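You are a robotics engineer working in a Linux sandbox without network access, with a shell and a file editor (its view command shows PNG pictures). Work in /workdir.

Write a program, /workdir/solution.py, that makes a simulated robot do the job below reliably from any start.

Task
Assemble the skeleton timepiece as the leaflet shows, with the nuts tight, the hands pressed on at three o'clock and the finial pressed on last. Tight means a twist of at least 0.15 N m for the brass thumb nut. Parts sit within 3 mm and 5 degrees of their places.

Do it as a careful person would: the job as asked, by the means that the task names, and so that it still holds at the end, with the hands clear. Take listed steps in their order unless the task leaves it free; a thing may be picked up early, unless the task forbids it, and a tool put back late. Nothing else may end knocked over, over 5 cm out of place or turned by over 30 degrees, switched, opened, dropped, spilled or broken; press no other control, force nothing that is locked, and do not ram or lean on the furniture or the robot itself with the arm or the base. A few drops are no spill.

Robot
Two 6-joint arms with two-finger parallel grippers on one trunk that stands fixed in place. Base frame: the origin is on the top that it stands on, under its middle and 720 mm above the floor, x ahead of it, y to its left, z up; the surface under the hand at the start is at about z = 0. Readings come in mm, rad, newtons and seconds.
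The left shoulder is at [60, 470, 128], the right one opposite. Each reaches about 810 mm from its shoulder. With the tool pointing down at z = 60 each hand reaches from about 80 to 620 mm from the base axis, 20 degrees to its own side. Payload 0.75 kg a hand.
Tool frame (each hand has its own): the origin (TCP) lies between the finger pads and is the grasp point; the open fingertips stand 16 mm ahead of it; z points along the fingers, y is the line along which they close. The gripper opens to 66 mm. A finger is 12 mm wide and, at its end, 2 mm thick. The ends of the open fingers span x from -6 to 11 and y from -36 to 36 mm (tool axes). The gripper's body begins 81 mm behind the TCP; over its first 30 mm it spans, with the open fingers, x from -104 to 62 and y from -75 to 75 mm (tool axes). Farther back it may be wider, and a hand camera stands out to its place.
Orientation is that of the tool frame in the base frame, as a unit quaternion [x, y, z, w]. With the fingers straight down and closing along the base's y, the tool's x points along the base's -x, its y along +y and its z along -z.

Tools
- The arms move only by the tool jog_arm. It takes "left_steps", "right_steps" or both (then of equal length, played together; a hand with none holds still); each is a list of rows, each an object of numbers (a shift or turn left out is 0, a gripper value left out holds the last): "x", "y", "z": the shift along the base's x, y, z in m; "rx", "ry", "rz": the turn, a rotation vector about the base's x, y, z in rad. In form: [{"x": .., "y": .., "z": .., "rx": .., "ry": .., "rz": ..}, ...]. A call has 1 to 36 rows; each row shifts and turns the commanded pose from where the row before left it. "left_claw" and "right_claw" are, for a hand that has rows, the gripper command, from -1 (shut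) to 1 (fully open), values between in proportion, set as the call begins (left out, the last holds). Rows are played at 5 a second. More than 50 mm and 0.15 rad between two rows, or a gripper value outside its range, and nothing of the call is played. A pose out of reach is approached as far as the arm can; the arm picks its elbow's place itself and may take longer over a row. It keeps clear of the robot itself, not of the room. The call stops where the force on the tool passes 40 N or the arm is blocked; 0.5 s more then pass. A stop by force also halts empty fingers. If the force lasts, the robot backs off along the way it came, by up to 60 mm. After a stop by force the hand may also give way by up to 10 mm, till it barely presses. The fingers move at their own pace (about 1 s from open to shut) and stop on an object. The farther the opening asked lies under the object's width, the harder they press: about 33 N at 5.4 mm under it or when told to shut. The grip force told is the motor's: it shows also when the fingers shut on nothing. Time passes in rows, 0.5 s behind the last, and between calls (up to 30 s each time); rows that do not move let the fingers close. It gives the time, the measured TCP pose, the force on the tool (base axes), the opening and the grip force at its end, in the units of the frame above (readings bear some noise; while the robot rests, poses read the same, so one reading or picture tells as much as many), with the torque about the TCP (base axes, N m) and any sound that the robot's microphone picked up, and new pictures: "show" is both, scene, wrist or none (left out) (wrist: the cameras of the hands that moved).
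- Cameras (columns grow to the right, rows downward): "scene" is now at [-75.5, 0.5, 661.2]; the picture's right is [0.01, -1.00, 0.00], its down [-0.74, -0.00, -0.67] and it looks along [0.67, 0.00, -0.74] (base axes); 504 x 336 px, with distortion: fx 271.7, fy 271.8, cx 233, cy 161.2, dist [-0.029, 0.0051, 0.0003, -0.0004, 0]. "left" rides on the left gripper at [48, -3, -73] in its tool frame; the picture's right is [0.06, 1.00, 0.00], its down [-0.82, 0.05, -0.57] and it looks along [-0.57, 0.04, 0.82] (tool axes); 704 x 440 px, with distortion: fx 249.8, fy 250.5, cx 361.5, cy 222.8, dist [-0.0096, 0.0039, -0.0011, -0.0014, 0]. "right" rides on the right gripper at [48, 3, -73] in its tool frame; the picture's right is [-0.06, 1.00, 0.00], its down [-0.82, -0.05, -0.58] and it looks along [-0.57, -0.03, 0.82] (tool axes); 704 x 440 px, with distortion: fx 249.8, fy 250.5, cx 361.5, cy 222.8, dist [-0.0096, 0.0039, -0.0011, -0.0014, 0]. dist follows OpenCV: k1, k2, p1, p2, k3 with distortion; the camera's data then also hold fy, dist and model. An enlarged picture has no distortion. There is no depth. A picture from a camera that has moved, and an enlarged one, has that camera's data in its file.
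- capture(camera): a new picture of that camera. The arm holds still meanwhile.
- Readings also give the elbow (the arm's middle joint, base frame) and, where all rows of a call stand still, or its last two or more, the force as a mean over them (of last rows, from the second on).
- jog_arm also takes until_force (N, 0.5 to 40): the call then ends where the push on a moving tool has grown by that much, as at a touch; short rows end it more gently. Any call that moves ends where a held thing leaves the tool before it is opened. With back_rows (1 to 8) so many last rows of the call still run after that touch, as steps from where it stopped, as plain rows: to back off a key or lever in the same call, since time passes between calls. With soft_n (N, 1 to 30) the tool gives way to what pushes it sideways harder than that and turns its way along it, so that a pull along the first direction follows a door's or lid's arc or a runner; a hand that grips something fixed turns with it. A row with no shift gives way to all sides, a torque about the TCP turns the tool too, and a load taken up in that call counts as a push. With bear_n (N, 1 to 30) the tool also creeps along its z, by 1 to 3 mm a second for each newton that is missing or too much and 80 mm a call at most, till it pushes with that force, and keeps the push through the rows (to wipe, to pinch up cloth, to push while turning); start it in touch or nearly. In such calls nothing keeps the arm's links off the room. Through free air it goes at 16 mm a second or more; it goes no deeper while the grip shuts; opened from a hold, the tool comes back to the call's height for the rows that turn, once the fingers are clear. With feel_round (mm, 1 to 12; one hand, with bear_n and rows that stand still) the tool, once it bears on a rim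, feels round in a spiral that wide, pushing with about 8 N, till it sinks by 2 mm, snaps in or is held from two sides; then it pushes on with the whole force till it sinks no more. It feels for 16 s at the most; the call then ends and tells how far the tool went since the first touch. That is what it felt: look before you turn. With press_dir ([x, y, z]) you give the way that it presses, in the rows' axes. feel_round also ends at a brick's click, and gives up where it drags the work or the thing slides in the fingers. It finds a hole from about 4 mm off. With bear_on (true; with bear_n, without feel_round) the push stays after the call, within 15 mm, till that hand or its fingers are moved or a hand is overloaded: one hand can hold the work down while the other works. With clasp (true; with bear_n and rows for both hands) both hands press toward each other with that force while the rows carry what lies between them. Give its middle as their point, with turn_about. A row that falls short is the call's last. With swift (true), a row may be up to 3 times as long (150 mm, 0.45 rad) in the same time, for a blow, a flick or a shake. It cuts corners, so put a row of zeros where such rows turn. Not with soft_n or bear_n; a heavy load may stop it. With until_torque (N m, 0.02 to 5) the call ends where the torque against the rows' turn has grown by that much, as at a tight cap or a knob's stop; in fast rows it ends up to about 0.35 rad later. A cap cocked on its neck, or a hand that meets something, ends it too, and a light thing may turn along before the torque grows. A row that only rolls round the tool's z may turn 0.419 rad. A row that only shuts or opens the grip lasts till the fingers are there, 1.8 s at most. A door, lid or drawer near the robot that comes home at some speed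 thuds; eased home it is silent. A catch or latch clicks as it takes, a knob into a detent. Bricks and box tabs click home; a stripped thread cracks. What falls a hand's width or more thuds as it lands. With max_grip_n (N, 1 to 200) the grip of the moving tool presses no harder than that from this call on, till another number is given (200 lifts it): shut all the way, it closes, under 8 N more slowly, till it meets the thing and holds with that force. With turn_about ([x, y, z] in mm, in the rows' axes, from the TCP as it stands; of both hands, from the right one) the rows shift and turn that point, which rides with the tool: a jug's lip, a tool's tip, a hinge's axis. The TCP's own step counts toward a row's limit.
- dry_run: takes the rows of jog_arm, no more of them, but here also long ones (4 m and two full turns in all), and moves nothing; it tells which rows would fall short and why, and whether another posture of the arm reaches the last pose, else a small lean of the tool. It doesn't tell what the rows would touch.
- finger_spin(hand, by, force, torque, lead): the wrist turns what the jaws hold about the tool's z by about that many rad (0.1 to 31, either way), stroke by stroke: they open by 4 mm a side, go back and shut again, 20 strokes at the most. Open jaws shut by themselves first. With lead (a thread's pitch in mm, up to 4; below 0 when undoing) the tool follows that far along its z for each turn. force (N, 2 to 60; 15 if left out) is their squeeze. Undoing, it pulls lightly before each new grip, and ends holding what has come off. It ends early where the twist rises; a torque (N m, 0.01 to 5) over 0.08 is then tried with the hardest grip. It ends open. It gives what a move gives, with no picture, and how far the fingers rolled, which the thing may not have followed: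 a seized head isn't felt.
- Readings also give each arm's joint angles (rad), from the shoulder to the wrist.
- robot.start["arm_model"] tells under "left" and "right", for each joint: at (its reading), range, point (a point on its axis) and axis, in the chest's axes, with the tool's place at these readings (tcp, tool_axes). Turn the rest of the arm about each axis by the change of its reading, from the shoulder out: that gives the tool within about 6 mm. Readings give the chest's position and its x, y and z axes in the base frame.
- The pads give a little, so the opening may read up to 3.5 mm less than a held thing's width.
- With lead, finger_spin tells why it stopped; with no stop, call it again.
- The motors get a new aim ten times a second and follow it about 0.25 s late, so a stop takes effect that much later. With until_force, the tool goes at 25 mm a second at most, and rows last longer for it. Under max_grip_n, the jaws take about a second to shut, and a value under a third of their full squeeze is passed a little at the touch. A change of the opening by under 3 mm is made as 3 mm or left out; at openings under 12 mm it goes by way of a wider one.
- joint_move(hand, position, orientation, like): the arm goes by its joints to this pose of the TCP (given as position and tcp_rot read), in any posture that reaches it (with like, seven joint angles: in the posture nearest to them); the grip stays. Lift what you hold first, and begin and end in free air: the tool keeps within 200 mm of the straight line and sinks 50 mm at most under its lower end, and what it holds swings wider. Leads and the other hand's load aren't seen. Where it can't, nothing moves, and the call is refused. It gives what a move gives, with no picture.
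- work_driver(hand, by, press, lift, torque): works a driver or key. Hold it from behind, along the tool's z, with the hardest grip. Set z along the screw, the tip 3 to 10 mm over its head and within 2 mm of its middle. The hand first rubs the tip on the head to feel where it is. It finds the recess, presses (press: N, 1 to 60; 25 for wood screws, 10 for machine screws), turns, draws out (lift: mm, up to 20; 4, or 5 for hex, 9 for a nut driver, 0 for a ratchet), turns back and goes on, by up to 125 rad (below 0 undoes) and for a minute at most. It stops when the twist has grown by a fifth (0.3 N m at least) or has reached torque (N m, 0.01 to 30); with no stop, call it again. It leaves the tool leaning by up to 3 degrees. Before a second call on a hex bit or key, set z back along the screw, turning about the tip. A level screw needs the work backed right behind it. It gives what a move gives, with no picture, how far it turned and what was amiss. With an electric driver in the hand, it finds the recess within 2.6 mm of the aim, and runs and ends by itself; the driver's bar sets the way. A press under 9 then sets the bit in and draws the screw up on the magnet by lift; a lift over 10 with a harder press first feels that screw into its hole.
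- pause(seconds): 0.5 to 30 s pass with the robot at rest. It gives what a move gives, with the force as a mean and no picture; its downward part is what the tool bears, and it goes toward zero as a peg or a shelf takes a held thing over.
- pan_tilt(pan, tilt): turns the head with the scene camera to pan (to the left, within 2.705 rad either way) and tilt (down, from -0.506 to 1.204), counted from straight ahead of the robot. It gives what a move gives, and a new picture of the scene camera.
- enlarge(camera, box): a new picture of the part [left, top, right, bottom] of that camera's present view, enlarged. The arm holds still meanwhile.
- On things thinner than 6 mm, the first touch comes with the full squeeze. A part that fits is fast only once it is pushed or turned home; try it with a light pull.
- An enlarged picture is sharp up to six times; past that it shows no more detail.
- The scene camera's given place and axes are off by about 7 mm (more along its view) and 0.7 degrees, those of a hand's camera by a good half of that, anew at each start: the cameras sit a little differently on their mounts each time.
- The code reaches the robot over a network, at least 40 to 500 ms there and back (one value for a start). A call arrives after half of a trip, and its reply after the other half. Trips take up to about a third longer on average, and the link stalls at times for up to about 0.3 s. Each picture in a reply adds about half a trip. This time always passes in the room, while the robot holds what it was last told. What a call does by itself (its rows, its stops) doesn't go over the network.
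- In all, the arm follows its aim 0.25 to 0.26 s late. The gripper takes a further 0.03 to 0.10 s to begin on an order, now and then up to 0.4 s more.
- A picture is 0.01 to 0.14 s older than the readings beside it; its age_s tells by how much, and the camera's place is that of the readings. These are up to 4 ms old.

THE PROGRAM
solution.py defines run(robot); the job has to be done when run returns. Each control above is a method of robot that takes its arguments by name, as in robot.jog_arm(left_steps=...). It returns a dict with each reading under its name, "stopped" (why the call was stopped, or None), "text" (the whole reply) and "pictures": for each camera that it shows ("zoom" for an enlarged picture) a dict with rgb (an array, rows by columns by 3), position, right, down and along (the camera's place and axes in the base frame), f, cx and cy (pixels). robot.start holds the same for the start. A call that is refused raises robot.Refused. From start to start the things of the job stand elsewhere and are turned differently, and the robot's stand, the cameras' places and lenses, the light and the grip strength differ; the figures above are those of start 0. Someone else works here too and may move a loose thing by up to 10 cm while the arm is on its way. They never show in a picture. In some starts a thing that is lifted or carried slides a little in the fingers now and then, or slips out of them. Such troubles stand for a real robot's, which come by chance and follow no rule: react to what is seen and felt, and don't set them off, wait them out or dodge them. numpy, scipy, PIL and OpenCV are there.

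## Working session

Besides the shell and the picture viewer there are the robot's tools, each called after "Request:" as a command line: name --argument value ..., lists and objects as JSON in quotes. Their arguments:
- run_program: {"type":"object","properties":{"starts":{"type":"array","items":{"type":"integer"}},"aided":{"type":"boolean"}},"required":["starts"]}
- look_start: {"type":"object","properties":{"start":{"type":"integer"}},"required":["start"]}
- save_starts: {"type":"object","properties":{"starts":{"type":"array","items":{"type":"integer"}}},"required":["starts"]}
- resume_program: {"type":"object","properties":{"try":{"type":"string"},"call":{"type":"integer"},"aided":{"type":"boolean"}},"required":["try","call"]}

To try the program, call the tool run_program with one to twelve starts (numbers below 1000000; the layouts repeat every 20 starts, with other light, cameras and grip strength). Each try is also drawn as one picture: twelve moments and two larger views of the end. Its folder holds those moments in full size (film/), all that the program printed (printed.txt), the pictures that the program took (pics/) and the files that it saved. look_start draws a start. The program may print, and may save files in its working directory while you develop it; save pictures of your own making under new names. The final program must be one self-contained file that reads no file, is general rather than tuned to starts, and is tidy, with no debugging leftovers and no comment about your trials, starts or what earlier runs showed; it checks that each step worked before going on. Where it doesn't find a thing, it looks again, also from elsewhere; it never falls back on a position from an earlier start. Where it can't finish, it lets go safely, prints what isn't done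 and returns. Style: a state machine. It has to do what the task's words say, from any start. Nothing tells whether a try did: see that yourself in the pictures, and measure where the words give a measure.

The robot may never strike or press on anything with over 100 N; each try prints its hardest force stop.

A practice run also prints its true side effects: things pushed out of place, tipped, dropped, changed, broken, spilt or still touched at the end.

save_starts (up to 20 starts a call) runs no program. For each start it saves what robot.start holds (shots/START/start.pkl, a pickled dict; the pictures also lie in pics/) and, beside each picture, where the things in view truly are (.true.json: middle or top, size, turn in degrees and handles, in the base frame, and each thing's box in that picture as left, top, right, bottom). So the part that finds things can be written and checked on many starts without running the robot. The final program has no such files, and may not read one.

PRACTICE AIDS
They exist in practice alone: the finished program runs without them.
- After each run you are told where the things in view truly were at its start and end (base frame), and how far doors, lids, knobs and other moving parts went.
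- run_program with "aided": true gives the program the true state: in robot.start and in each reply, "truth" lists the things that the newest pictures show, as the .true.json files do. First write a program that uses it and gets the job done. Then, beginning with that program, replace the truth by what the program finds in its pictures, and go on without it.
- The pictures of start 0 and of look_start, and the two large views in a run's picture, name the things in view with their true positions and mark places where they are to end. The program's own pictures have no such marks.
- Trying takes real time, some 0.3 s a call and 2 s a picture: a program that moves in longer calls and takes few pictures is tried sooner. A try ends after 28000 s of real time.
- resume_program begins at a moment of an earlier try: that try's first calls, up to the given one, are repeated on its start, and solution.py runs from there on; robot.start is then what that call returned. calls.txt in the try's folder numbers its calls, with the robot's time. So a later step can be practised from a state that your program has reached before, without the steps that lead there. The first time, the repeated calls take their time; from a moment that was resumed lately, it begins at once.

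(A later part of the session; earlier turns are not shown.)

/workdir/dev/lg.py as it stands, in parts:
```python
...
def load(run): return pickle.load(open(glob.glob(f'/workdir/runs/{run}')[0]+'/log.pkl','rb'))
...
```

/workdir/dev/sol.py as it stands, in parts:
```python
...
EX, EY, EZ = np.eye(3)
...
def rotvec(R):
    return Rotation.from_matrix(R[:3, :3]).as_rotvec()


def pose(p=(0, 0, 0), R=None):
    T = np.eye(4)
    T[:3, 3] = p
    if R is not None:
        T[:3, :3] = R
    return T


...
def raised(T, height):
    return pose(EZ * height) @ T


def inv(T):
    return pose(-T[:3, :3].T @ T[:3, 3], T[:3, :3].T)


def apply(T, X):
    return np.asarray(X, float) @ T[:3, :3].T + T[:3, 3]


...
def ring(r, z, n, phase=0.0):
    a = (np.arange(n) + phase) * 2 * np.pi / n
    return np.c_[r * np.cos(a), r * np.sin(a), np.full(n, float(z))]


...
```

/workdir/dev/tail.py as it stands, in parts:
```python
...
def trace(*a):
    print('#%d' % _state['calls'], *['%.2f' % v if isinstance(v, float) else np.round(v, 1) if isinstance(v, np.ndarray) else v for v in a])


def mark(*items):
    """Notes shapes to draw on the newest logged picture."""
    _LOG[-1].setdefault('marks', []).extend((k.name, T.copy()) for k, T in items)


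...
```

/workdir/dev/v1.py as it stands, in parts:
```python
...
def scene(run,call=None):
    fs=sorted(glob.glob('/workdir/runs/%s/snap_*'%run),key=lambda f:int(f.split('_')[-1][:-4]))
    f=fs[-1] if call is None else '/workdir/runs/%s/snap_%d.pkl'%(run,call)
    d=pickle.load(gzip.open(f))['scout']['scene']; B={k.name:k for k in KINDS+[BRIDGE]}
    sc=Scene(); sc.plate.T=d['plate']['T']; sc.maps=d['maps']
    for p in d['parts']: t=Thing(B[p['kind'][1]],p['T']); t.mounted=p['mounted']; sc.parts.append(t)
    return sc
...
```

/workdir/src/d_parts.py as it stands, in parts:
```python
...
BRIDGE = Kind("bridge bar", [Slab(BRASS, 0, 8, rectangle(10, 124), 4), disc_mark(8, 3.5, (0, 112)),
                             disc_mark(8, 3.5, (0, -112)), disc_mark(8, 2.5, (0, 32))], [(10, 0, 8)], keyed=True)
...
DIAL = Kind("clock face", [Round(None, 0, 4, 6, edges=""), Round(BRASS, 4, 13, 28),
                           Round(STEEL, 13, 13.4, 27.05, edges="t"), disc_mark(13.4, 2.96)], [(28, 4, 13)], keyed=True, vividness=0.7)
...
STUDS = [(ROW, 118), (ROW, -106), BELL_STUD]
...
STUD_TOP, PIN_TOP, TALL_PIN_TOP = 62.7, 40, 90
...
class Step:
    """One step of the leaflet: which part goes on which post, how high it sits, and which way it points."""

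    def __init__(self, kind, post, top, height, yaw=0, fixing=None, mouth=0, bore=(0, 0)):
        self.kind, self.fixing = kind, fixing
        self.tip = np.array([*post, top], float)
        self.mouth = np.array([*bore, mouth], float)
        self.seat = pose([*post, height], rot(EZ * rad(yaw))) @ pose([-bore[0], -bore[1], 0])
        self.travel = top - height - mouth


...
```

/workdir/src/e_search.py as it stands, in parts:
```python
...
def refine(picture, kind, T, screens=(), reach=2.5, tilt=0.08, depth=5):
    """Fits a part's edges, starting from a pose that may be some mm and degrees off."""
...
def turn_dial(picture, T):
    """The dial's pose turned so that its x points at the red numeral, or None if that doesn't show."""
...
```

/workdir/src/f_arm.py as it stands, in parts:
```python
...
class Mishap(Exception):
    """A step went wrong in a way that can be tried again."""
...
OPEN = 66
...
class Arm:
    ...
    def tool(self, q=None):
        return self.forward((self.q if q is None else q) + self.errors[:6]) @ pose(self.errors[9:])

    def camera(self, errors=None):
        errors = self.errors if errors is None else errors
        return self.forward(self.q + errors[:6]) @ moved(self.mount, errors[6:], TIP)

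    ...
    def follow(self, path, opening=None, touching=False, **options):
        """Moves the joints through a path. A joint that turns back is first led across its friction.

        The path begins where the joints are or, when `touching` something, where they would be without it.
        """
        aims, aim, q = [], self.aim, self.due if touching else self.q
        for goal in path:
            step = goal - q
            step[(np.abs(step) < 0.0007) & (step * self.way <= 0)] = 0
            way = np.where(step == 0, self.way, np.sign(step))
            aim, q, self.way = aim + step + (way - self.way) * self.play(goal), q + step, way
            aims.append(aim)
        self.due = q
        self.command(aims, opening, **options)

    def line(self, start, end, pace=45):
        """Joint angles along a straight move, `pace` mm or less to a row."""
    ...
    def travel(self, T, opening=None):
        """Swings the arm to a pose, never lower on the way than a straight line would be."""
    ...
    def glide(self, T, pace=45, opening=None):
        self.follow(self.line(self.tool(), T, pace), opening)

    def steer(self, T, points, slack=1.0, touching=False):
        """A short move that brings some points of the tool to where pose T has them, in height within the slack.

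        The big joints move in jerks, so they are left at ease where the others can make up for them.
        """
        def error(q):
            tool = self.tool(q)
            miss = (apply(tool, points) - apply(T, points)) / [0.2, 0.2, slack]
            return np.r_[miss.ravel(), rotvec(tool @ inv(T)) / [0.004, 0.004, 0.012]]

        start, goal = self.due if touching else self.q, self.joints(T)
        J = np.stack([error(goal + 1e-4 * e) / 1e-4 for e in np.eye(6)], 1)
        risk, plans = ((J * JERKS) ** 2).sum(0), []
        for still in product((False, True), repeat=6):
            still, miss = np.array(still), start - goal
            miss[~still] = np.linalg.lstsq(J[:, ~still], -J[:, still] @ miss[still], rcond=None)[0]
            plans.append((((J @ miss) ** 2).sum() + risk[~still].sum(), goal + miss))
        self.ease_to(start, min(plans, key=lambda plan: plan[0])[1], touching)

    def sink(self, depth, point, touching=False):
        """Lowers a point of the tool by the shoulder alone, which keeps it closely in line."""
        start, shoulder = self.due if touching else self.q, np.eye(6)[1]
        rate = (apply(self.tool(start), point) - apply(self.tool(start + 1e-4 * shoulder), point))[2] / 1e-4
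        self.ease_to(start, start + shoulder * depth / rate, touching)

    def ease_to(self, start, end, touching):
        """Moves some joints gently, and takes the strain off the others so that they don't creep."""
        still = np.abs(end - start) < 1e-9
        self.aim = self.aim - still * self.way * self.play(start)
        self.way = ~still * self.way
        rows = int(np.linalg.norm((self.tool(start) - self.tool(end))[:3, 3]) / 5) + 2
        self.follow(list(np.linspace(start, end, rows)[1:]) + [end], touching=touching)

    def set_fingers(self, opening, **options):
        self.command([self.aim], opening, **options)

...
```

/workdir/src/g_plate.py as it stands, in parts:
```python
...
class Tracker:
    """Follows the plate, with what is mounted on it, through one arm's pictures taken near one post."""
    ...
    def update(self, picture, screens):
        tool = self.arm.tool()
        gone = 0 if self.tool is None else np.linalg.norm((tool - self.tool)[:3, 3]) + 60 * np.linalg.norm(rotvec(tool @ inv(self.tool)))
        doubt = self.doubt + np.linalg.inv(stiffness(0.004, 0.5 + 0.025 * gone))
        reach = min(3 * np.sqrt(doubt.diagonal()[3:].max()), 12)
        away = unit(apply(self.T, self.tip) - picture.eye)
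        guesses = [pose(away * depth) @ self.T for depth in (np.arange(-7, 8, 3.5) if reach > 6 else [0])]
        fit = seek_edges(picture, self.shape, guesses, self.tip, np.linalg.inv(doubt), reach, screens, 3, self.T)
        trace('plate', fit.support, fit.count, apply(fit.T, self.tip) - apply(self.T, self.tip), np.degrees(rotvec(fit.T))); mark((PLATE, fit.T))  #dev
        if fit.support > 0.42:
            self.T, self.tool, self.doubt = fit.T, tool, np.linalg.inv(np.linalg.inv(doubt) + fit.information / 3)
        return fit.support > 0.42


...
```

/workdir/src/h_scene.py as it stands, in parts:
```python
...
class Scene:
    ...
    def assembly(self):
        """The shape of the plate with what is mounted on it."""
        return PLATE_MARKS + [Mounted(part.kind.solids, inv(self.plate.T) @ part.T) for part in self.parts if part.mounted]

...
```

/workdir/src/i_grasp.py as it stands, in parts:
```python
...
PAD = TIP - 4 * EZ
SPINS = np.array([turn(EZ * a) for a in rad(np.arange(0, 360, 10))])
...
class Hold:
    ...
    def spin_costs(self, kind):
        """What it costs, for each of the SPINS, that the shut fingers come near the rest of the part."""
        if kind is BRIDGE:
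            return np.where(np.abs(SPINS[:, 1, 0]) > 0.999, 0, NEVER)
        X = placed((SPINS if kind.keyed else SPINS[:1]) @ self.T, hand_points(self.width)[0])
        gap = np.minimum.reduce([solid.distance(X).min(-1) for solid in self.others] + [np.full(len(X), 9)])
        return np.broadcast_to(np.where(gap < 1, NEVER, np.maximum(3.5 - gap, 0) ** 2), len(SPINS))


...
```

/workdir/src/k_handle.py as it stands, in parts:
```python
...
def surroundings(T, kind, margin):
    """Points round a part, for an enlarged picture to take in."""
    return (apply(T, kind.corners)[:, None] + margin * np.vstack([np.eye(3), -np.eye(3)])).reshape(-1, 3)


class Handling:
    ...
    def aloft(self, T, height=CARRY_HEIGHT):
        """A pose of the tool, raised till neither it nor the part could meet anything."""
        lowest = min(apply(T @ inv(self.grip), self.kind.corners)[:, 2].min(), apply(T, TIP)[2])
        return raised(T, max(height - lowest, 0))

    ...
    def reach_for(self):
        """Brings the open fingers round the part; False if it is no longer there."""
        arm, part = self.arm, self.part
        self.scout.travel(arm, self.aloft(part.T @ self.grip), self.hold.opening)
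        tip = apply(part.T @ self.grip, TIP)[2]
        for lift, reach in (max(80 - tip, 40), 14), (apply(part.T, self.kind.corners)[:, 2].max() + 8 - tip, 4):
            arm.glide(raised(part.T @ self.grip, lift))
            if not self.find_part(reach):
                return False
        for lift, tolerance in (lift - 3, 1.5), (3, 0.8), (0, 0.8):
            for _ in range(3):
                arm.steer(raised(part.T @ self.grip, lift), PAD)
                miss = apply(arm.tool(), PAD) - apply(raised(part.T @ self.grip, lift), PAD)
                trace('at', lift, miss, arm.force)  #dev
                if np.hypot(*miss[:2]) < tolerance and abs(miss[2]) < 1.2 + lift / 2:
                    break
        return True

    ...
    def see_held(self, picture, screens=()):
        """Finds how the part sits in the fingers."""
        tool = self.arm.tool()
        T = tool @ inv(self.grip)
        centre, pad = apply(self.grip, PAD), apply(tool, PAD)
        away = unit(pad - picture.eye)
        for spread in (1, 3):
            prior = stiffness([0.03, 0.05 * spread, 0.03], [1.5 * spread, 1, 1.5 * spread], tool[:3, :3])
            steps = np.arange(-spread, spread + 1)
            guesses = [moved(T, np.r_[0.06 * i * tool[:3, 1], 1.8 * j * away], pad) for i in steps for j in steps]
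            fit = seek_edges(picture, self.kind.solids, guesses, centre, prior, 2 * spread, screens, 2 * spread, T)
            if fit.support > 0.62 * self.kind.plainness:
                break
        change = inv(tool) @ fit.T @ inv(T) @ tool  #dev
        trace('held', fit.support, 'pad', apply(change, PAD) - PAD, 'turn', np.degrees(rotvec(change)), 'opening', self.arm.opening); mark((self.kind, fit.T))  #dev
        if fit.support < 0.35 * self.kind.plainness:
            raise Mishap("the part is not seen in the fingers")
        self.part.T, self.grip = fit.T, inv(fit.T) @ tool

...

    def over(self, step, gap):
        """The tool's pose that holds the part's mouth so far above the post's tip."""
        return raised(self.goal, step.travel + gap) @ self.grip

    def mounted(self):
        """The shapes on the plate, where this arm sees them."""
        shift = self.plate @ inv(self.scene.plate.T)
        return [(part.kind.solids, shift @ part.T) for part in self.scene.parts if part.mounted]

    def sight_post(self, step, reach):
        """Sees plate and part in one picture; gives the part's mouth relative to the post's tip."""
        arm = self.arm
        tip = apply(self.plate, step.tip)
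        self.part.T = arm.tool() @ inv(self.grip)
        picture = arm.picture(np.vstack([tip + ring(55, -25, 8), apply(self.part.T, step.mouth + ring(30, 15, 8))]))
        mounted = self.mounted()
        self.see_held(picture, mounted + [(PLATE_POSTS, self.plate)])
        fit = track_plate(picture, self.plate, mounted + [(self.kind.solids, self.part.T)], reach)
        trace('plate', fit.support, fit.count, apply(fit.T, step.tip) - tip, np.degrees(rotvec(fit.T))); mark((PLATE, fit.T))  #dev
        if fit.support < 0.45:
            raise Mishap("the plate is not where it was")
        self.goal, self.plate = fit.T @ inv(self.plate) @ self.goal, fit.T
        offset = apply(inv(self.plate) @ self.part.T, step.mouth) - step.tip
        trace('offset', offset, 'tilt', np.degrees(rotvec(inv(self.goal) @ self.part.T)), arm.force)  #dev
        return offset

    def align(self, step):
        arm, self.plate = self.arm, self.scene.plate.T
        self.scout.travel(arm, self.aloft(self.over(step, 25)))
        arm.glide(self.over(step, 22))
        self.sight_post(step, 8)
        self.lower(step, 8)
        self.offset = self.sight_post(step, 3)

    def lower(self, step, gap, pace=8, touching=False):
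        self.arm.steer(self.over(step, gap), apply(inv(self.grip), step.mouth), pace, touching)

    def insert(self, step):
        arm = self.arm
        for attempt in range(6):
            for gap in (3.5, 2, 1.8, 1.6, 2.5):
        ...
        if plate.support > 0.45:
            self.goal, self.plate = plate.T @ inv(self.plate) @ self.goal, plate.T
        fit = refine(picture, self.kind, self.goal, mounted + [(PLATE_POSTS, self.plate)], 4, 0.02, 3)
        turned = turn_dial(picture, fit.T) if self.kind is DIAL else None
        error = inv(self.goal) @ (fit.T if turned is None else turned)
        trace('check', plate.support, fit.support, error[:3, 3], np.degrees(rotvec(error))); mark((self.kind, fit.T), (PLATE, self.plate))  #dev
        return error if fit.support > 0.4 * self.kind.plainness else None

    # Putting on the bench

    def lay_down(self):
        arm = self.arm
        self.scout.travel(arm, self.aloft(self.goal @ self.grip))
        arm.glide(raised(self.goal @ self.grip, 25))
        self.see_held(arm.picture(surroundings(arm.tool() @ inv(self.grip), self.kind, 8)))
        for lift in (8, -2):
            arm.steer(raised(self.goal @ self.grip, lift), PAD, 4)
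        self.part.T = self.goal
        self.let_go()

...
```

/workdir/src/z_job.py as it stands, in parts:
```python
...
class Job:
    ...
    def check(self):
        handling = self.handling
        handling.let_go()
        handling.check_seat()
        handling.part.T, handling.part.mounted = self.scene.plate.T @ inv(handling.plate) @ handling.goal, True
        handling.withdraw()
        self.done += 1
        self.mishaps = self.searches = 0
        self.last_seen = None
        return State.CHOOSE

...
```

```bash
cd /workdir; cat > dev/ed.py <<'E'
def sub(f,a,b):
    f='/workdir/src/'+f; s=open(f).read(); assert s.count(a)==1,(f,a,s.count(a)); open(f,'w').write(s.replace(a,b))
def between(f,a,b,new):
    f='/workdir/src/'+f; s=open(f).read(); i=s.index(a); j=s.index(b,i+1) if b else len(s); open(f,'w').write(s[:i]+new+s[j:])
E
cd dev; python - <<'E'
from ed import *
between('f_arm.py','    def ease_to(','    def set_fingers','''    def inch(self, start, end, touching):
        rows = int(np.linalg.norm((self.tool(start) - self.tool(end))[:3, 3]) / 5) + 2
        self.follow(list(np.linspace(start, end, rows)[1:]) + [end], touching=touching)

''')
s=open('../src/f_arm.py').read().replace('self.ease_to(','self.inch('); open('../src/f_arm.py','w').write(s)
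sub('f_arm.py','''        The path begins where''','''        A joint that stays still is relieved of its strain, so that it doesn't creep.
        The path begins where''')
sub('f_arm.py','''        for goal in path:
            step''','''        moving = np.abs(path - q).max(0) > 1e-9
        for goal in path:
            step''')
sub('f_arm.py','way = np.where(step == 0, self.way, np.sign(step))','way = moving * np.where(step == 0, self.way, np.sign(step))')
sub('i_grasp.py','np.abs(SPINS[:, 1, 0]) > 0.999','SPINS[:, 1, 0] < -0.999')
sub('k_handle.py','arm.steer(raised(part.T @ self.grip, lift), PAD)','arm.steer(raised(part.T @ self.grip, lift), PAD, 0.5 + lift / 6)')
between('k_handle.py','    def over(','    # Putting on the bench','''    def over(self, step, gap):
        """The tool's pose that holds the part's mouth so far above the post's tip."""
        return pose(self.bias) @ self.goal @ pose(EZ * (step.travel + gap)) @ self.grip

    def see_plate(self, picture):
        before = self.plate.T
        if not self.plate.update(picture, [(self.kind.solids, self.part.T)]):
            raise Mishap("the plate is not where it was")
        self.goal = self.plate.T @ inv(before) @ self.goal

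    def sight(self, step, span=50):
        """Sees plate and part in one picture, and notes where the part's mouth is from the post's tip."""
        arm = self.arm
        self.part.T = arm.tool() @ inv(self.grip)
        posts = apply(self.plate.T, [step.tip, self.plate.tip])
        picture = arm.picture(np.vstack([posts[0] + ring(span, -25, 8), posts[1] + ring(20, 0, 8),
                                         apply(self.part.T, step.mouth + ring(30, 15, 8))]))
        self.see_held(picture, [(self.plate.shape, self.plate.T)])
        self.see_plate(picture)
        self.offset = apply(inv(self.plate.T), apply(self.part.T, step.mouth) - self.bias) - step.tip
        trace('offset', self.offset, 'tilt', np.degrees(rotvec(inv(self.goal) @ self.part.T)), arm.force)  #dev

    def align(self, step):
        arm = self.arm
        self.plate, self.bias = Tracker(arm, self.scene.assembly(), self.scene.plate.T, step.tip), np.zeros(3)
        self.scout.travel(arm, self.aloft(self.over(step, 25)))
        arm.glide(self.over(step, 22))
        self.sight(step, 200)
        arm.glide(self.over(step, 7), 8)
        self.sight(step)

    def hover(self, step, mouths, aside):
        """Brings the mouth into line with the post, a little above it."""
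        for tolerance in (0.35, 0.4, 0.45, 0.5, 0.6, 0.7, 0.8):
            if np.hypot(*(self.offset - aside)[:2]) < tolerance and 1.5 < self.offset[2] < 9:
                return
            if self.offset[2] < 1.5:
                self.arm.sink(self.offset[2] - 5, PAD)
            else:
                self.arm.steer(pose(aside) @ self.over(step, np.clip(self.offset[2], 4, 6)), mouths, 2.5)
            self.sight(step)

    def engage(self, step, mouths):
        """Taps the part onto the tip of a post. Where it is stopped tells how deep in the picture it truly is."""
        arm = self.arm
        for aside in np.vstack([np.zeros((3, 3)), ring(1, 0, 5), ring(1.8, 0, 4, 0.5)]):
            self.hover(step, mouths, aside)
            stroke = self.offset[2] + 8
            arm.sink(stroke, PAD)
            self.sight(step)
            if self.offset[2] < -4:
                return
            ray = apply(self.plate.T, step.tip) - arm.camera()[:3, 3]
            if self.offset[2] < 3:
                self.bias = self.bias + 0.7 * (self.offset[2] + 0.3) * ray / ray[2]
            trace('blocked; bias', self.bias)  #dev
            arm.sink(-stroke, PAD, True)
            self.sight(step)
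        raise Mishap("the part did not go on its post")

    def slide_down(self, step, gap):
        arm = self.arm
        arm.follow(arm.line(arm.tool(arm.due), self.over(step, gap), 6), touching=True)
        self.sight(step)

    def insert(self, step):
        mouths = [apply(inv(self.grip), step.mouth)]
        self.engage(step, mouths)
        if self.kind is BRIDGE:
            step = BRIDGE_END
            self.slide_down(step, 6)
            self.engage(step, mouths + [apply(inv(self.grip), step.mouth)])
        self.slide_down(step, 0.5 - step.travel)

    def let_go(self):
        arm = self.arm
        arm.set_fingers(min(OPEN, self.hold.width + 8))
        self.holding = False
        arm.glide(raised(arm.tool(), 25), 12)

    def check_seat(self):
        """Looks at the part that was let go; gives its pose relative to the one that it should have."""
        picture = self.arm.picture(surroundings(self.goal, self.kind, 25))
        self.part.T = self.goal
        self.see_plate(picture)
        fit = refine(picture, self.kind, self.goal, [(self.plate.shape, self.plate.T)], 4, 0.02, 3)
        turned = turn_dial(picture, fit.T) if self.kind is DIAL else None
        error = inv(self.goal) @ (fit.T if turned is None else turned)
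        trace('check', fit.support, error[:3, 3], np.degrees(rotvec(error))); mark((self.kind, fit.T))  #dev
        return error if fit.support > 0.4 * self.kind.plainness else None

''')
sub('k_handle.py','arm.steer(raised(self.goal @ self.grip, lift), PAD, 4)','arm.steer(raised(self.goal @ self.grip, lift), PAD)')
sub('z_job.py','inv(handling.plate) @','inv(handling.plate.T) @')
sub('d_parts.py','''yaw=0, fixing=None''','''yaw=0, fixing=None''')
s=open('../src/d_parts.py').read().rstrip('\n')+'\nBRIDGE_END = Step(BRIDGE, STUDS[1], STUD_TOP, 45, bore=(0, -112))\n\n\n'; open('../src/d_parts.py','w').write(s)
sub('k_handle.py',"""'opening', self.arm.opening); mark""","""'opening', self.arm.opening) if fit.support < 0.7 or np.abs(apply(change, PAD) - PAD).max() > 0.5 or np.abs(rotvec(change)).max() > 0.02 else 0; mark""")
sub('g_plate.py',"""np.degrees(rotvec(fit.T))); mark""","""np.degrees(rotvec(fit.T))) if fit.support < 0.6 or np.abs(apply(fit.T, self.tip) - apply(self.T, self.tip)).max() > 0.8 else 0; mark""")
E
cd ..; sed -i "s/(PLATE_MARKS if n=='plate'/(PLATE_MARKS if n=='plate'/" dev/v2.py; echo "018_start3 502" > dev/resume.txt; echo 11 > dev/stop.txt; python dev/build.py dev; python -c "
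import sys; sys.path.insert(0,'dev'); import sol"; sed -n '/^def refine/,/^def /p;/^def turn_dial/,/^def /p;/^def seek_bridge/,/^def /p' src/e_search.py
```

```text
def refine(picture, kind, T, screens=(), reach=2.5, tilt=0.08, depth=5):
    """Fits a part's edges, starting from a pose that may be some mm and degrees off."""
    middle, (x, y, z) = apply(T, kind.centre), T[:3, :3].T
    away = unit(middle - picture.eye)
    axes = [tilt * x, tilt * y] * (tilt > 0.03) + [0.09 * z] * (kind.keyed and kind is not DIAL)
    turns = [np.zeros(3)] + axes + [-v for v in axes]
    guesses = [moved(T, np.r_[v, d * away], middle) for v in turns for d in (-depth, 0, depth)]
    prior = stiffness([tilt + 0.005, tilt + 0.005, 0.1], 4, T[:3, :3])
    return seek_edges(picture, kind.solids, guesses, kind.centre, prior, reach, screens)


def turn_dial(picture, T):
def turn_dial(picture, T):
    """The dial's pose turned so that its x points at the red numeral, or None if that doesn't show."""
    X = np.stack([ring(r, DIAL.height, 720) for r in np.arange(14, 25.1, 0.5)])
    uv = picture.project(apply(T, X))
    rgb, seen = picture.sample(picture.rgb.astype(np.float32), uv) + 10, picture.shows(uv)
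    red, light = np.log(rgb[..., 0] / rgb[..., 1]), rgb[..., 0] / np.median(rgb[..., 0])
    ink = ramp(red - np.median(red), 0.2, 0.45) * seen * (light > 0.45)
    toward = np.tensordot(ink, unit(X[..., :2]), 2)
    if np.linalg.norm(toward) < max(36, 0.7 * ink.sum()):
        return None
    strokes = cv2.morphologyEx(np.tile(light[-6:], 3), cv2.MORPH_BLACKHAT, np.ones((1, 15), np.uint8))[:, 720:1440]
    strokes = cv2.GaussianBlur(np.tile((strokes * seen[-6:]).mean(0), 3)[None].astype(np.float32), (0, 0), 1.5)[0, 720:1440]
    near = int(round(np.degrees(heading(toward)) * 2)) + np.arange(-14, 15)
    ticks = [60 * hour for hour in range(12) if hour % 3]
    return T @ turn(EZ * rad(near[strokes[(near[:, None] + ticks) % 720].sum(1).argmax()] / 2))


class Guess:
    """A part that may lie in a picture, with how well its edges and its colours agree."""

    def __init__(self, plan, kind, T, screens, tilt):
        fit = refine(plan.picture, kind, T, screens, tilt=tilt)
        for wider in (0.25, 0.15) * (tilt > 0):
            if 0.4 < fit.support / kind.plainness < 0.8:
                fit = max(fit, refine(plan.picture, kind, fit.T, screens, tilt=wider), key=lambda fit: fit.support)
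        turned = turn_dial(plan.picture, fit.T) if kind is DIAL else None
        self.kind, self.T = kind, fit.T if turned is None else turned
        area = plan.match(kind, fit.T, 1)[0]
        lowest = apply(fit.T, kind.corners)[:, 2].min()
        likeness = np.sqrt(ramp(area / plan.most(kind, fit.T) / kind.vividness, 0.4, 0.9))
        plausible = likeness * (TABLE - 9 < lowest < MAT + 12)
        self.trust = fit.support / kind.plainness * plausible * (1 if tilt == 0 and fit.T[2, 2] > 0 else 0.85)
        self.merit = self.trust ** 6 * area


class Sighting:
    """A close picture of a point where a part may lie."""

    def __init__(self, picture, mat, point):
        self.picture, self.mat, self.point = picture, mat, point

    def identify(self, kinds, others, tipped):
        """The best guess at which of these kinds of part it is, standing flat or (if `tipped`) lying anyhow."""
        plan = Plan(self.picture, self.mat, self.point, 75, 1.25)
        others = [thing for thing in others if np.linalg.norm(thing.middle - self.point) < 70 + thing.kind.radius]
        plan.worth[plan.covered(others, 0)] *= 0.2
        screens = [(thing.kind.solids, thing.T) for thing in others]
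        matches = []
        for kind in kinds:
            reach = min(30, 10 + kind.radius)
            ways = [([0], 1, 0)] + [([np.pi], 1, 0)] * (kind is NUT or tipped and kind is not BELL and not kind.reversible)
            if kind is BELL:
                ways.append((rad([0, 20]), 1, 0.08))
            elif tipped:
                ways += [([0], 1, 0.25), (rad([90]), 1, 0.08), (rad(np.arange(20, 161, 20)), 3, 0.08)]
            for tilts, count, leeway in ways:
                for area, T in best_matches(plan, kind, self.point, tilts, reach, count):
                    likeness = area / plan.most(kind, T) / kind.vividness
                    if likeness > 0.5:
                        matches.append((min(likeness, 1.2) * np.sqrt(area), kind, T, leeway))
        matches.sort(key=lambda match: -match[0])
        guesses = [Guess(plan, kind, T, screens, leeway) for _, kind, T, leeway in matches[:12 if tipped else 7]]
        best = max(guesses, key=lambda guess: guess.merit, default=None)
        return best and max((guess for guess in guesses if guess.kind is best.kind), key=lambda guess: guess.trust)


def seek_bridge(picture, mat, near, reach, others):
def seek_bridge(picture, mat, near, reach, others):
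    """Looks for the bridge in a wide picture; gives its fit or None."""
    plan, T = Plan(picture, mat, near[:3, 3], reach + 140, 0.4), near
    plan.worth[plan.covered(others)] = 0
    for reach, turns in (reach, np.arange(-1.56, 1.57, 0.06)), (8, np.arange(-0.04, 0.05, 0.01)):
        area, T = max((plan.match(BRIDGE, T @ turn(EZ * a), reach) for a in turns), key=lambda match: match[0])
    if area < 2000:
        return None
    return max((fit_edges([picture], BRIDGE.solids, T @ turn(EZ * a), BRIDGE.centre, stiffness(0.02, 8), (5, 4, 3, 2, 2))
                for a in (0, np.pi)), key=lambda fit: fit.support)
```

Request:
resume_program --try "018_start3" --call 502

```text
start 3: the program ran to its end; ended at 754 s after 127 calls; force stops 2, the hardest at 64 N; side effects: ck bell is still touched; picture: runs/020_start3/film.png
truly, at the start (base frame, mm): mainspring barrel middle [521.0, 343.0, 32.0], turned 81.0 degrees; center wheel middle [361.0, 331.0, 32.0], turned -102.0 degrees; third wheel middle [440.0, 265.0, 32.0], turned -180.0 degrees; fourth wheel middle [468.0, 183.0, 32.0], turned 139.0 degrees; escape wheel middle [234.0, 163.0, 32.0], turned -163.0 degrees; pallet anchor middle [346.0, 191.0, 32.0], turned 37.0 degrees; brass pillar middle [306.0, 335.0, 33.0], turned -90.0 degrees; brass pillar middle [211.0, 112.0, 33.0], turned 12.0 degrees; bridge bar middle [281.0, 0.0, 24.0], turned -90.0 degrees; clock face middle [412.0, -378.0, 18.0], turned 155.0 degrees; bell stem middle [448.0, -209.0, 35.0], turned 77.0 degrees; steel bell middle [481.0, -270.0, 20.0], turned -90.0 degrees; brass thumb nut middle [326.0, -190.0, 17.0], turned -90.0 degrees; brass thumb nut middle [326.0, -260.0, 17.0], turned -90.0 degrees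; brass thumb nut middle [316.0, -330.0, 17.0], turned -90.0 degrees; short hour pointer middle [366.0, -209.0, 15.0], turned 63.0 degrees
truly, at the end (base frame, mm): mainspring barrel middle [393.0, 74.0, 58.0], turned 11.0 degrees; center wheel middle [390.0, 36.0, 58.0], turned -132.0 degrees; third wheel middle [388.0, 2.0, 58.0], turned -146.0 degrees; fourth wheel middle [387.0, -27.0, 58.0], turned 95.0 degrees; pallet anchor middle [383.0, -74.0, 58.0], turned -94.0 degrees; brass pillar middle [304.0, 128.0, 18.0], turned 169.0 degrees; bridge bar middle [281.0, 0.0, 24.0], turned -90.0 degrees; clock face middle [412.0, -379.0, 18.0], turned 155.0 degrees; bell stem middle [444.0, -56.0, 61.0], turned 113.0 degrees; steel bell middle [273.0, -405.0, 255.0], turned -69.0 degrees; brass thumb nut middle [326.0, -190.0, 17.0], turned -90.0 degrees; brass thumb nut middle [326.0, -260.0, 17.0], turned -90.0 degrees; brass thumb nut middle [316.0, -330.0, 17.0], turned -90.0 degrees; long minute pointer middle [501.0, -404.0, 5.0], turned 143.0 degrees; brass finial middle [486.0, -321.0, 17.0], turned 110.0 degrees; timepiece leaflet middle [640.0, -285.0, 133.0], turned -90.0 degrees
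ilt [-0.3  0.5 -0.8] [-0.1 -0.4  2.9]
#571 offset [-0.8  0.1 13.5] tilt [ 0.2  0.9 -0.9] [7.4 8.4 1.5]
#573 plate 0.59 225 [-0.2  0.   0. ] [0.3 0.2 1. ]
#573 offset [ 0.1 -1.4 13.8] tilt [-0.6  1.1 -0.1] [-2.7 -2.7 -1.7]
#575 plate 0.57 231 [ 0.1 -0.  -0. ] [0.3 0.1 0.9]
#575 offset [-0.1  0.7 14. ] tilt [-0.1  0.8 -0.1] [2.1 3.1 0.7]
#577 plate 0.57 223 [0.  0.1 0.1] [0.3 0.1 0.9]
#577 offset [-0.8 -1.  13.6] tilt [-0.4  1.1 -0.2] [-5.6 -5.8 -2.9]
#579 offset [ 0.4  0.9 14.5] tilt [ 0.1  0.4 -0.5] [-2.1 -1.7 -1.6]
#581 plate 0.47 178 [ 0.1 -0.4 -0.3] [0.3 0.1 0.9]
#581 offset [-0.1  1.5 -0.8] tilt [ 0.2  1.8 -0.5] [-9.4 -9.   3.8]
#581 blocked; bias [ 0.7  0.7 -0.8]
#583 plate 0.58 228 [-0.2  0.1  0.4] [0.2 0.1 1. ]
#583 offset [ 0.5  1.6 15.2] tilt [ 0.1  0.2 -0.5] [ 9.8 11.1 -0.7]
#585 offset [ 0.6 -0.8 14.7] tilt [-0.3  0.6 -0.4] [2.2 2.7 0.6]
#587 offset [-1.1  0.  14.5] tilt [-0.   0.9 -0.1] [-5.3 -6.1 -3.3]
#589 plate 0.60 235 [ 0.  -0.  -0.1] [0.1 0.1 0.9]
#589 offset [-0.7  0.3 14.8] tilt [ 0.1  0.8 -0. ] [-4.4 -5.6 -2.3]
#591 offset [ 2.5  0.2 15.9] tilt [-0.5  0.1 -0.3] [3.2 3.  1.7]
#593 plate 0.57 231 [-0.2  0.  -0.2] [0.1 0.1 0.9]
#593 offset [-0.9 -0.3 14.9] tilt [ 0.3  0.9 -0.3] [-1.5  0.  -0.4]
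#595 plate 0.58 229 [0.1 0.1 0.1] [0.1 0.1 0.9]
#595 offset [-0.3 -0.6 15. ] tilt [-0.2  0.8  0.1] [-1.2  0.3 -1.3]
#597 plate 0.60 229 [-0.  -0.  -0.1] [0.1 0.1 0.9]
#597 offset [ 0.3 -0.  15.3] tilt [-0.2  0.5  0. ] [1.2 0.6 0.7]
#599 plate 0.33 178 [ 0.6 -0.2 -0.1] [ 0.  -0.   0.9]
steel bell, insert: the plate is not where it was
#608 == steel bell right final cost 4.51 pitch 10 h 5.00
#611 find 0.89 [169.9 -58.7  -0.4] [-0.1  1.3 -0.4] 0.28
#613 find 0.88 [170.  -58.9  -0.5] [ 0.2 -0.2 -0.1] 0.67
#614 at 23.95 [-1.   0.1  3.5] [-1.2 -1.3 -0.9]
#615 at 3 [ 3.6 -0.2  1.5] [ 0.9 -4.   1.8]
#616 at 3 [-1.1 -0.9  0.6] [-0.6 -3.1 -1.5]
#617 at 3 [-0.2  0.2  0.9] [ 0.3 -4.5 -1. ]
#618 at 0 [0.6 2.  1.7] [-0.7 -3.6  3.2]
#619 at 0 [-0.3 -0.9  1.2] [ 0.  -1.3 -1.2]
#620 at 0 [0.5 1.4 1.6] [-0.2 -0.5 -1.3]
#621 shut 51.10 52 [-2.5  1.1 -1.5] [0.3 1.2 0.8]
#626 plate 0.45 287 [-2.   0.8  6.8] [ 1.1  0.1 -0.6]
#626 offset [-0.7  5.6 12.5] tilt [0.2 1.9 1.3] [13.7 15.2  1.7]
#628 plate 0.18 226 [-1.5 -1.3 -0.5] [ 1.2 -0.1 -0.5]
steel bell, align: the plate is not where it was
not done: steel bell, bridge bar, brass thumb nut, brass thumb nut, brass thumb nut, clock face, hour hand, minute hand, finial
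calls 629 pictures 47 robot time 754.4 wall 207 cpu 25
```

```bash
cd /workdir; head -62 runs/020_start3/printed.txt | cut -c1-170; grep -n -i -E "stop|force" runs/020_start3/calls.txt | head; sed -n 498,518p runs/020_start3/calls.txt | cut -c1-200
```

```text
#502 == steel bell right final cost 5.24 pitch 20 h 5.00
   [stopped #503 jog_arm] stopped in row 13 (left hand): the force on the tool passed its limit at 64 N (the readings are from after the stop); the commanded pose is now 
steel bell, pick: stopped in row 13 (left hand): the force on the tool passed its limit at 64 N (the readings are from after the stop); the commanded pose is now the meas
#527 == steel bell right final cost 5.42 pitch 20 h 5.00
#530 find 1.00 [ 484.5 -271.5   10.8] [ 0.2 -1.3  0.4] 0.23
#532 find 0.98 [ 484.5 -271.5   10.9] [0.  0.  0.1] 0.32
#533 at 23.77 [-1.2 -0.1  0.7] [-2.2 -1.  -1.7]
#534 at 3 [1.1 1.1 3.7] [-1.2 -1.6  2.9]
#535 at 3 [-1.  -0.7  2.5] [-0.1 -1.5 -1.1]
#536 at 3 [1.3 1.1 3.4] [ 1.8 -0.4 -0.6]
#537 at 0 [1.4 0.1 1.7] [-1.7 -0.6  2. ]
#538 at 0 [-1.9  0.2  0.6] [ 0.5 -0.1  0.7]
#539 at 0 [1.3 0.3 1.5] [1.4 0.5 1. ]
#540 shut 50.40 52 [-2.4 -0.4 -0.8] [ 3.6  1.7 -0.4]
#545 plate 0.61 267 [-4.7 -3.4 -0.7] [0.4 0.7 0.1]
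#545 offset [ 6.8  3.9 24.8] tilt [-0.8 -1.  -0.2] [0.4 1.5 2.2]
#547 plate 0.51 193 [-1.9  0.5  0.2] [0.6 0.7 0.2]
#547 offset [ 2.5 -0.   5. ] tilt [-0.2  0.5 -0.5] [ 9.9 13.8 -0.4]
#549 plate 0.56 203 [-1.9  0.5  0.6] [0.6 0.8 0.2]
#549 offset [ 1.3 -0.9  8.2] tilt [0.1 0.9 0.4] [ 0.9  1.8 -4.2]
#551 plate 0.53 231 [ 0.1 -0.1 -0. ] [0.6 0.7 0.4]
#551 offset [ 0.3 -0.3 12.8] tilt [0.3 0.6 1. ] [ 3.9  4.3 -3.8]
#553 plate 0.54 231 [0.1 0.2 0.3] [0.6 0.6 0.4]
#553 offset [-0.4 -0.  13.7] tilt [0.2 0.4 1.3] [-1.8 -1.6 -2. ]
#555 plate 0.51 232 [-0.2  0.1  0. ] [0.6 0.6 0.5]
#555 offset [ 0.3  1.4 13.2] tilt [0.9 0.3 1.1] [-3.6 -3.6  0.6]
#557 plate 0.54 232 [ 0.2  0.2 -0. ] [0.6 0.5 0.6]
#557 offset [-0.2 -0.8 12.3] tilt [0.4 0.9 1.3] [-1.9 -2.4 -1.8]
#559 plate 0.54 230 [-0.   0.3  0.1] [0.5 0.5 0.8]
#559 offset [-0.3 -0.3 13.1] tilt [0.3 0.6 1.4] [-8.1 -7.  -4.2]
#561 plate 0.50 232 [0.  0.1 0. ] [0.5 0.4 0.8]
#561 offset [-0.2 -0.1 13.3] tilt [0.4 0.7 1.4] [-4.6 -5.4 -2.1]
#563 plate 0.43 183 [-0.   0.2 -0.1] [0.4 0.4 1. ]
#563 offset [ 1.6 -0.3 -1. ] tilt [0.4 2.  1.2] [-1.1 -1.1  8.1]
#563 blocked; bias [ 0.4  0.4 -0.5]
#565 plate 0.56 235 [-0.1  0.1  0.2] [0.4 0.3 0.9]
#565 offset [ 0.6 -0.1 11.6] tilt [0.8 1.  1.3] [ 6.7  6.  -2. ]
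#567 offset [-0.5  0.7 16.2] tilt [-0.3  0.5 -0. ] [ 8.9  9.3 -0.6]
#569 plate 0.57 235 [-0.2  0.1  0.3] [0.4 0.2 1. ]
#569 offset [ 0.4  0.1 15.8] tilt [-0.3  0.5 -0.8] [-0.1 -0.4  2.9]
#571 offset [-0.8  0.1 13.5] tilt [ 0.2  0.9 -0.9] [7.4 8.4 1.5]
#573 plate 0.59 225 [-0.2  0.   0. ] [0.3 0.2 1. ]
#573 offset [ 0.1 -1.4 13.8] tilt [-0.6  1.1 -0.1] [-2.7 -2.7 -1.7]
#575 plate 0.57 231 [ 0.1 -0.  -0. ] [0.3 0.1 0.9]
#575 offset [-0.1  0.7 14. ] tilt [-0.1  0.8 -0.1] [2.1 3.1 0.7]
#577 plate 0.57 223 [0.  0.1 0.1] [0.3 0.1 0.9]
#577 offset [-0.8 -1.  13.6] tilt [-0.4  1.1 -0.2] [-5.6 -5.8 -2.9]
#579 offset [ 0.4  0.9 14.5] tilt [ 0.1  0.4 -0.5] [-2.1 -1.7 -1.6]
#581 plate 0.47 178 [ 0.1 -0.4 -0.3] [0.3 0.1 0.9]
#581 offset [-0.1  1.5 -0.8] tilt [ 0.2  1.8 -0.5] [-9.4 -9.   3.8]
#581 blocked; bias [ 0.7  0.7 -0.8]
#583 plate 0.58 228 [-0.2  0.1  0.4] [0.2 0.1 1. ]
#583 offset [ 0.5  1.6 15.2] tilt [ 0.1  0.2 -0.5] [ 9.8 11.1 -0.7]
#585 offset [ 0.6 -0.8 14.7] tilt [-0.3  0.6 -0.4] [2.2 2.7 0.6]
#587 offset [-1.1  0.  14.5] tilt [-0.   0.9 -0.1] [-5.3 -6.1 -3.3]
#589 plate 0.60 235 [ 0.  -0.  -0.1] [0.1 0.1 0.9]
#589 offset [-0.7  0.3 14.8] tilt [ 0.1  0.8 -0. ] [-4.4 -5.6 -2.3]
#591 offset [ 2.5  0.2 15.9] tilt [-0.5  0.1 -0.3] [3.2 3.  1.7]
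#593 plate 0.57 231 [-0.2  0.  -0.2] [0.1 0.1 0.9]
#593 offset [-0.9 -0.3 14.9] tilt [ 0.3  0.9 -0.3] [-1.5  0.  -0.4]
#595 plate 0.58 229 [0.1 0.1 0.1] [0.1 0.1 0.9]
#595 offset [-0.3 -0.6 15. ] tilt [-0.2  0.8  0.1] [-1.2  0.3 -1.3]
498 601.5 s enlarge
499 603.3 s jog_arm
500 604.6 s jog_arm
501 604.8 s enlarge
502 606.5 s jog_arm
503 611.5 s jog_arm
504 612.8 s jog_arm
505 613.7 s jog_arm
506 614.8 s joint_move
507 617.3 s jog_arm
508 620.4 s jog_arm
509 620.5 s capture
510 622.3 s jog_arm
511 622.5 s enlarge
512 624.7 s jog_arm
513 624.9 s enlarge
514 627.6 s jog_arm
515 627.8 s capture
516 629.4 s jog_arm
517 629.6 s capture
518 631.4 s jog_arm
```

View /workdir/runs/020_start3/film.png

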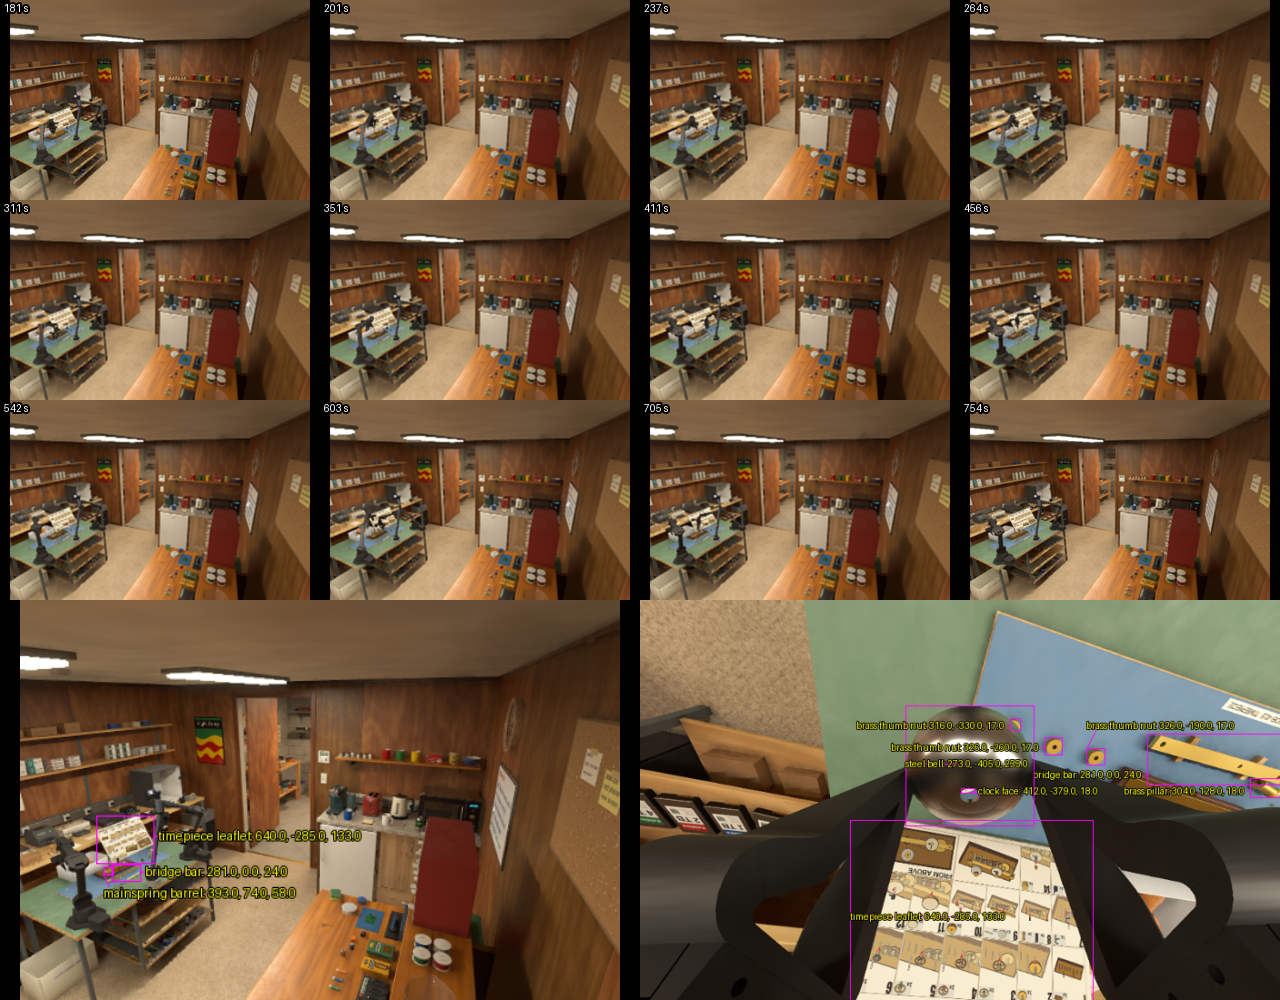

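```bash
cd /workdir; sed -n '150p;300p;440,452p;468,472p;500,504p' runs/018_start3/calls.txt | tr '\n' ';'; echo; sed -n '150p;300p;440,452p;468,472p;500,504p' runs/020_start3/calls.txt | tr '\n' ';'; ls runs/020_start3 runs/020_start3/film; ls runs/020_start3/pics | head -5;  cat > /tmp/a.py <<'E'
import pickle,gzip,numpy as np
np.set_printoptions(suppress=True,precision=3)
for r,c in ('018_start3',502),('020_start3',502):
    d=pickle.load(gzip.open(f'/workdir/runs/{r}/snap_{c}.pkl'))
    for a in d['scout']['arms']: print(r,a['side'],a['q'],a['aim'],a['sure'])
E
python /tmp/a.py
```

```text
150 181.6 s jog_arm;300 352.7 s jog_arm;440 516.5 s jog_arm;441 516.7 s enlarge;442 518.2 s jog_arm;443 518.4 s enlarge;444 520.8 s jog_arm;445 521.0 s enlarge;446 524.2 s jog_arm;447 524.3 s enlarge;448 526.0 s jog_arm;449 527.3 s jog_arm;450 527.5 s enlarge;451 529.0 s jog_arm;452 543.1 s jog_arm;468 563.6 s jog_arm;469 565.0 s jog_arm;470 566.3 s jog_arm;471 573.8 s jog_arm;472 576.6 s jog_arm;500 608.3 s jog_arm;501 608.5 s enlarge;502 610.2 s jog_arm;503 614.3 s jog_arm;504 615.4 s jog_arm;
150 181.6 s jog_arm;300 352.3 s jog_arm;440 515.9 s jog_arm;441 516.1 s enlarge;442 517.6 s jog_arm;443 517.8 s enlarge;444 520.2 s jog_arm;445 520.4 s enlarge;446 523.4 s jog_arm;447 523.6 s enlarge;448 525.2 s jog_arm;449 526.5 s jog_arm;450 526.7 s enlarge;451 528.2 s jog_arm;452 542.4 s jog_arm;468 562.1 s jog_arm;469 563.5 s jog_arm;470 564.9 s jog_arm;471 569.8 s jog_arm;472 572.7 s jog_arm;500 604.6 s jog_arm;501 604.8 s enlarge;502 606.5 s jog_arm;503 611.5 s jog_arm;504 612.8 s jog_arm;runs/020_start3:
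calls.txt
film
film.png
log.pkl
pics
printed.txt
snap_502.pkl
snap_505.pkl
snap_527.pkl
snap_542.pkl
snap_608.pkl
snap_623.pkl
snaps.txt
solution.py

runs/020_start3/film:
00_181s.png
01_201s.png
02_237s.png
03_264s.png
04_311s.png
05_351s.png
06_411s.png
07_456s.png
08_542s.png
09_603s.png
10_705s.png
11_754s.png
562_right.json
562_right.png
564_zoom.json
564_zoom.png
566_zoom.json
018_start3 left [ 0.343 -0.424  1.849 -0.047  1.703 -0.043] [ 0.333 -0.44   1.852 -0.048  1.701 -0.053] True
018_start3 right [ 0.901  0.676  0.775 -0.189  1.837 -0.576] [ 0.904  0.659  0.772 -0.189  1.834 -0.584] True
020_start3 left [0.894 0.688 0.333 0.025 2.175 0.464] [ 0.333 -0.44   1.852 -0.048  1.701 -0.053] True
020_start3 right [ 0.9    0.676  0.781 -0.186  1.836 -0.58 ] [ 0.904  0.659  0.772 -0.189  1.834 -0.584] True
```

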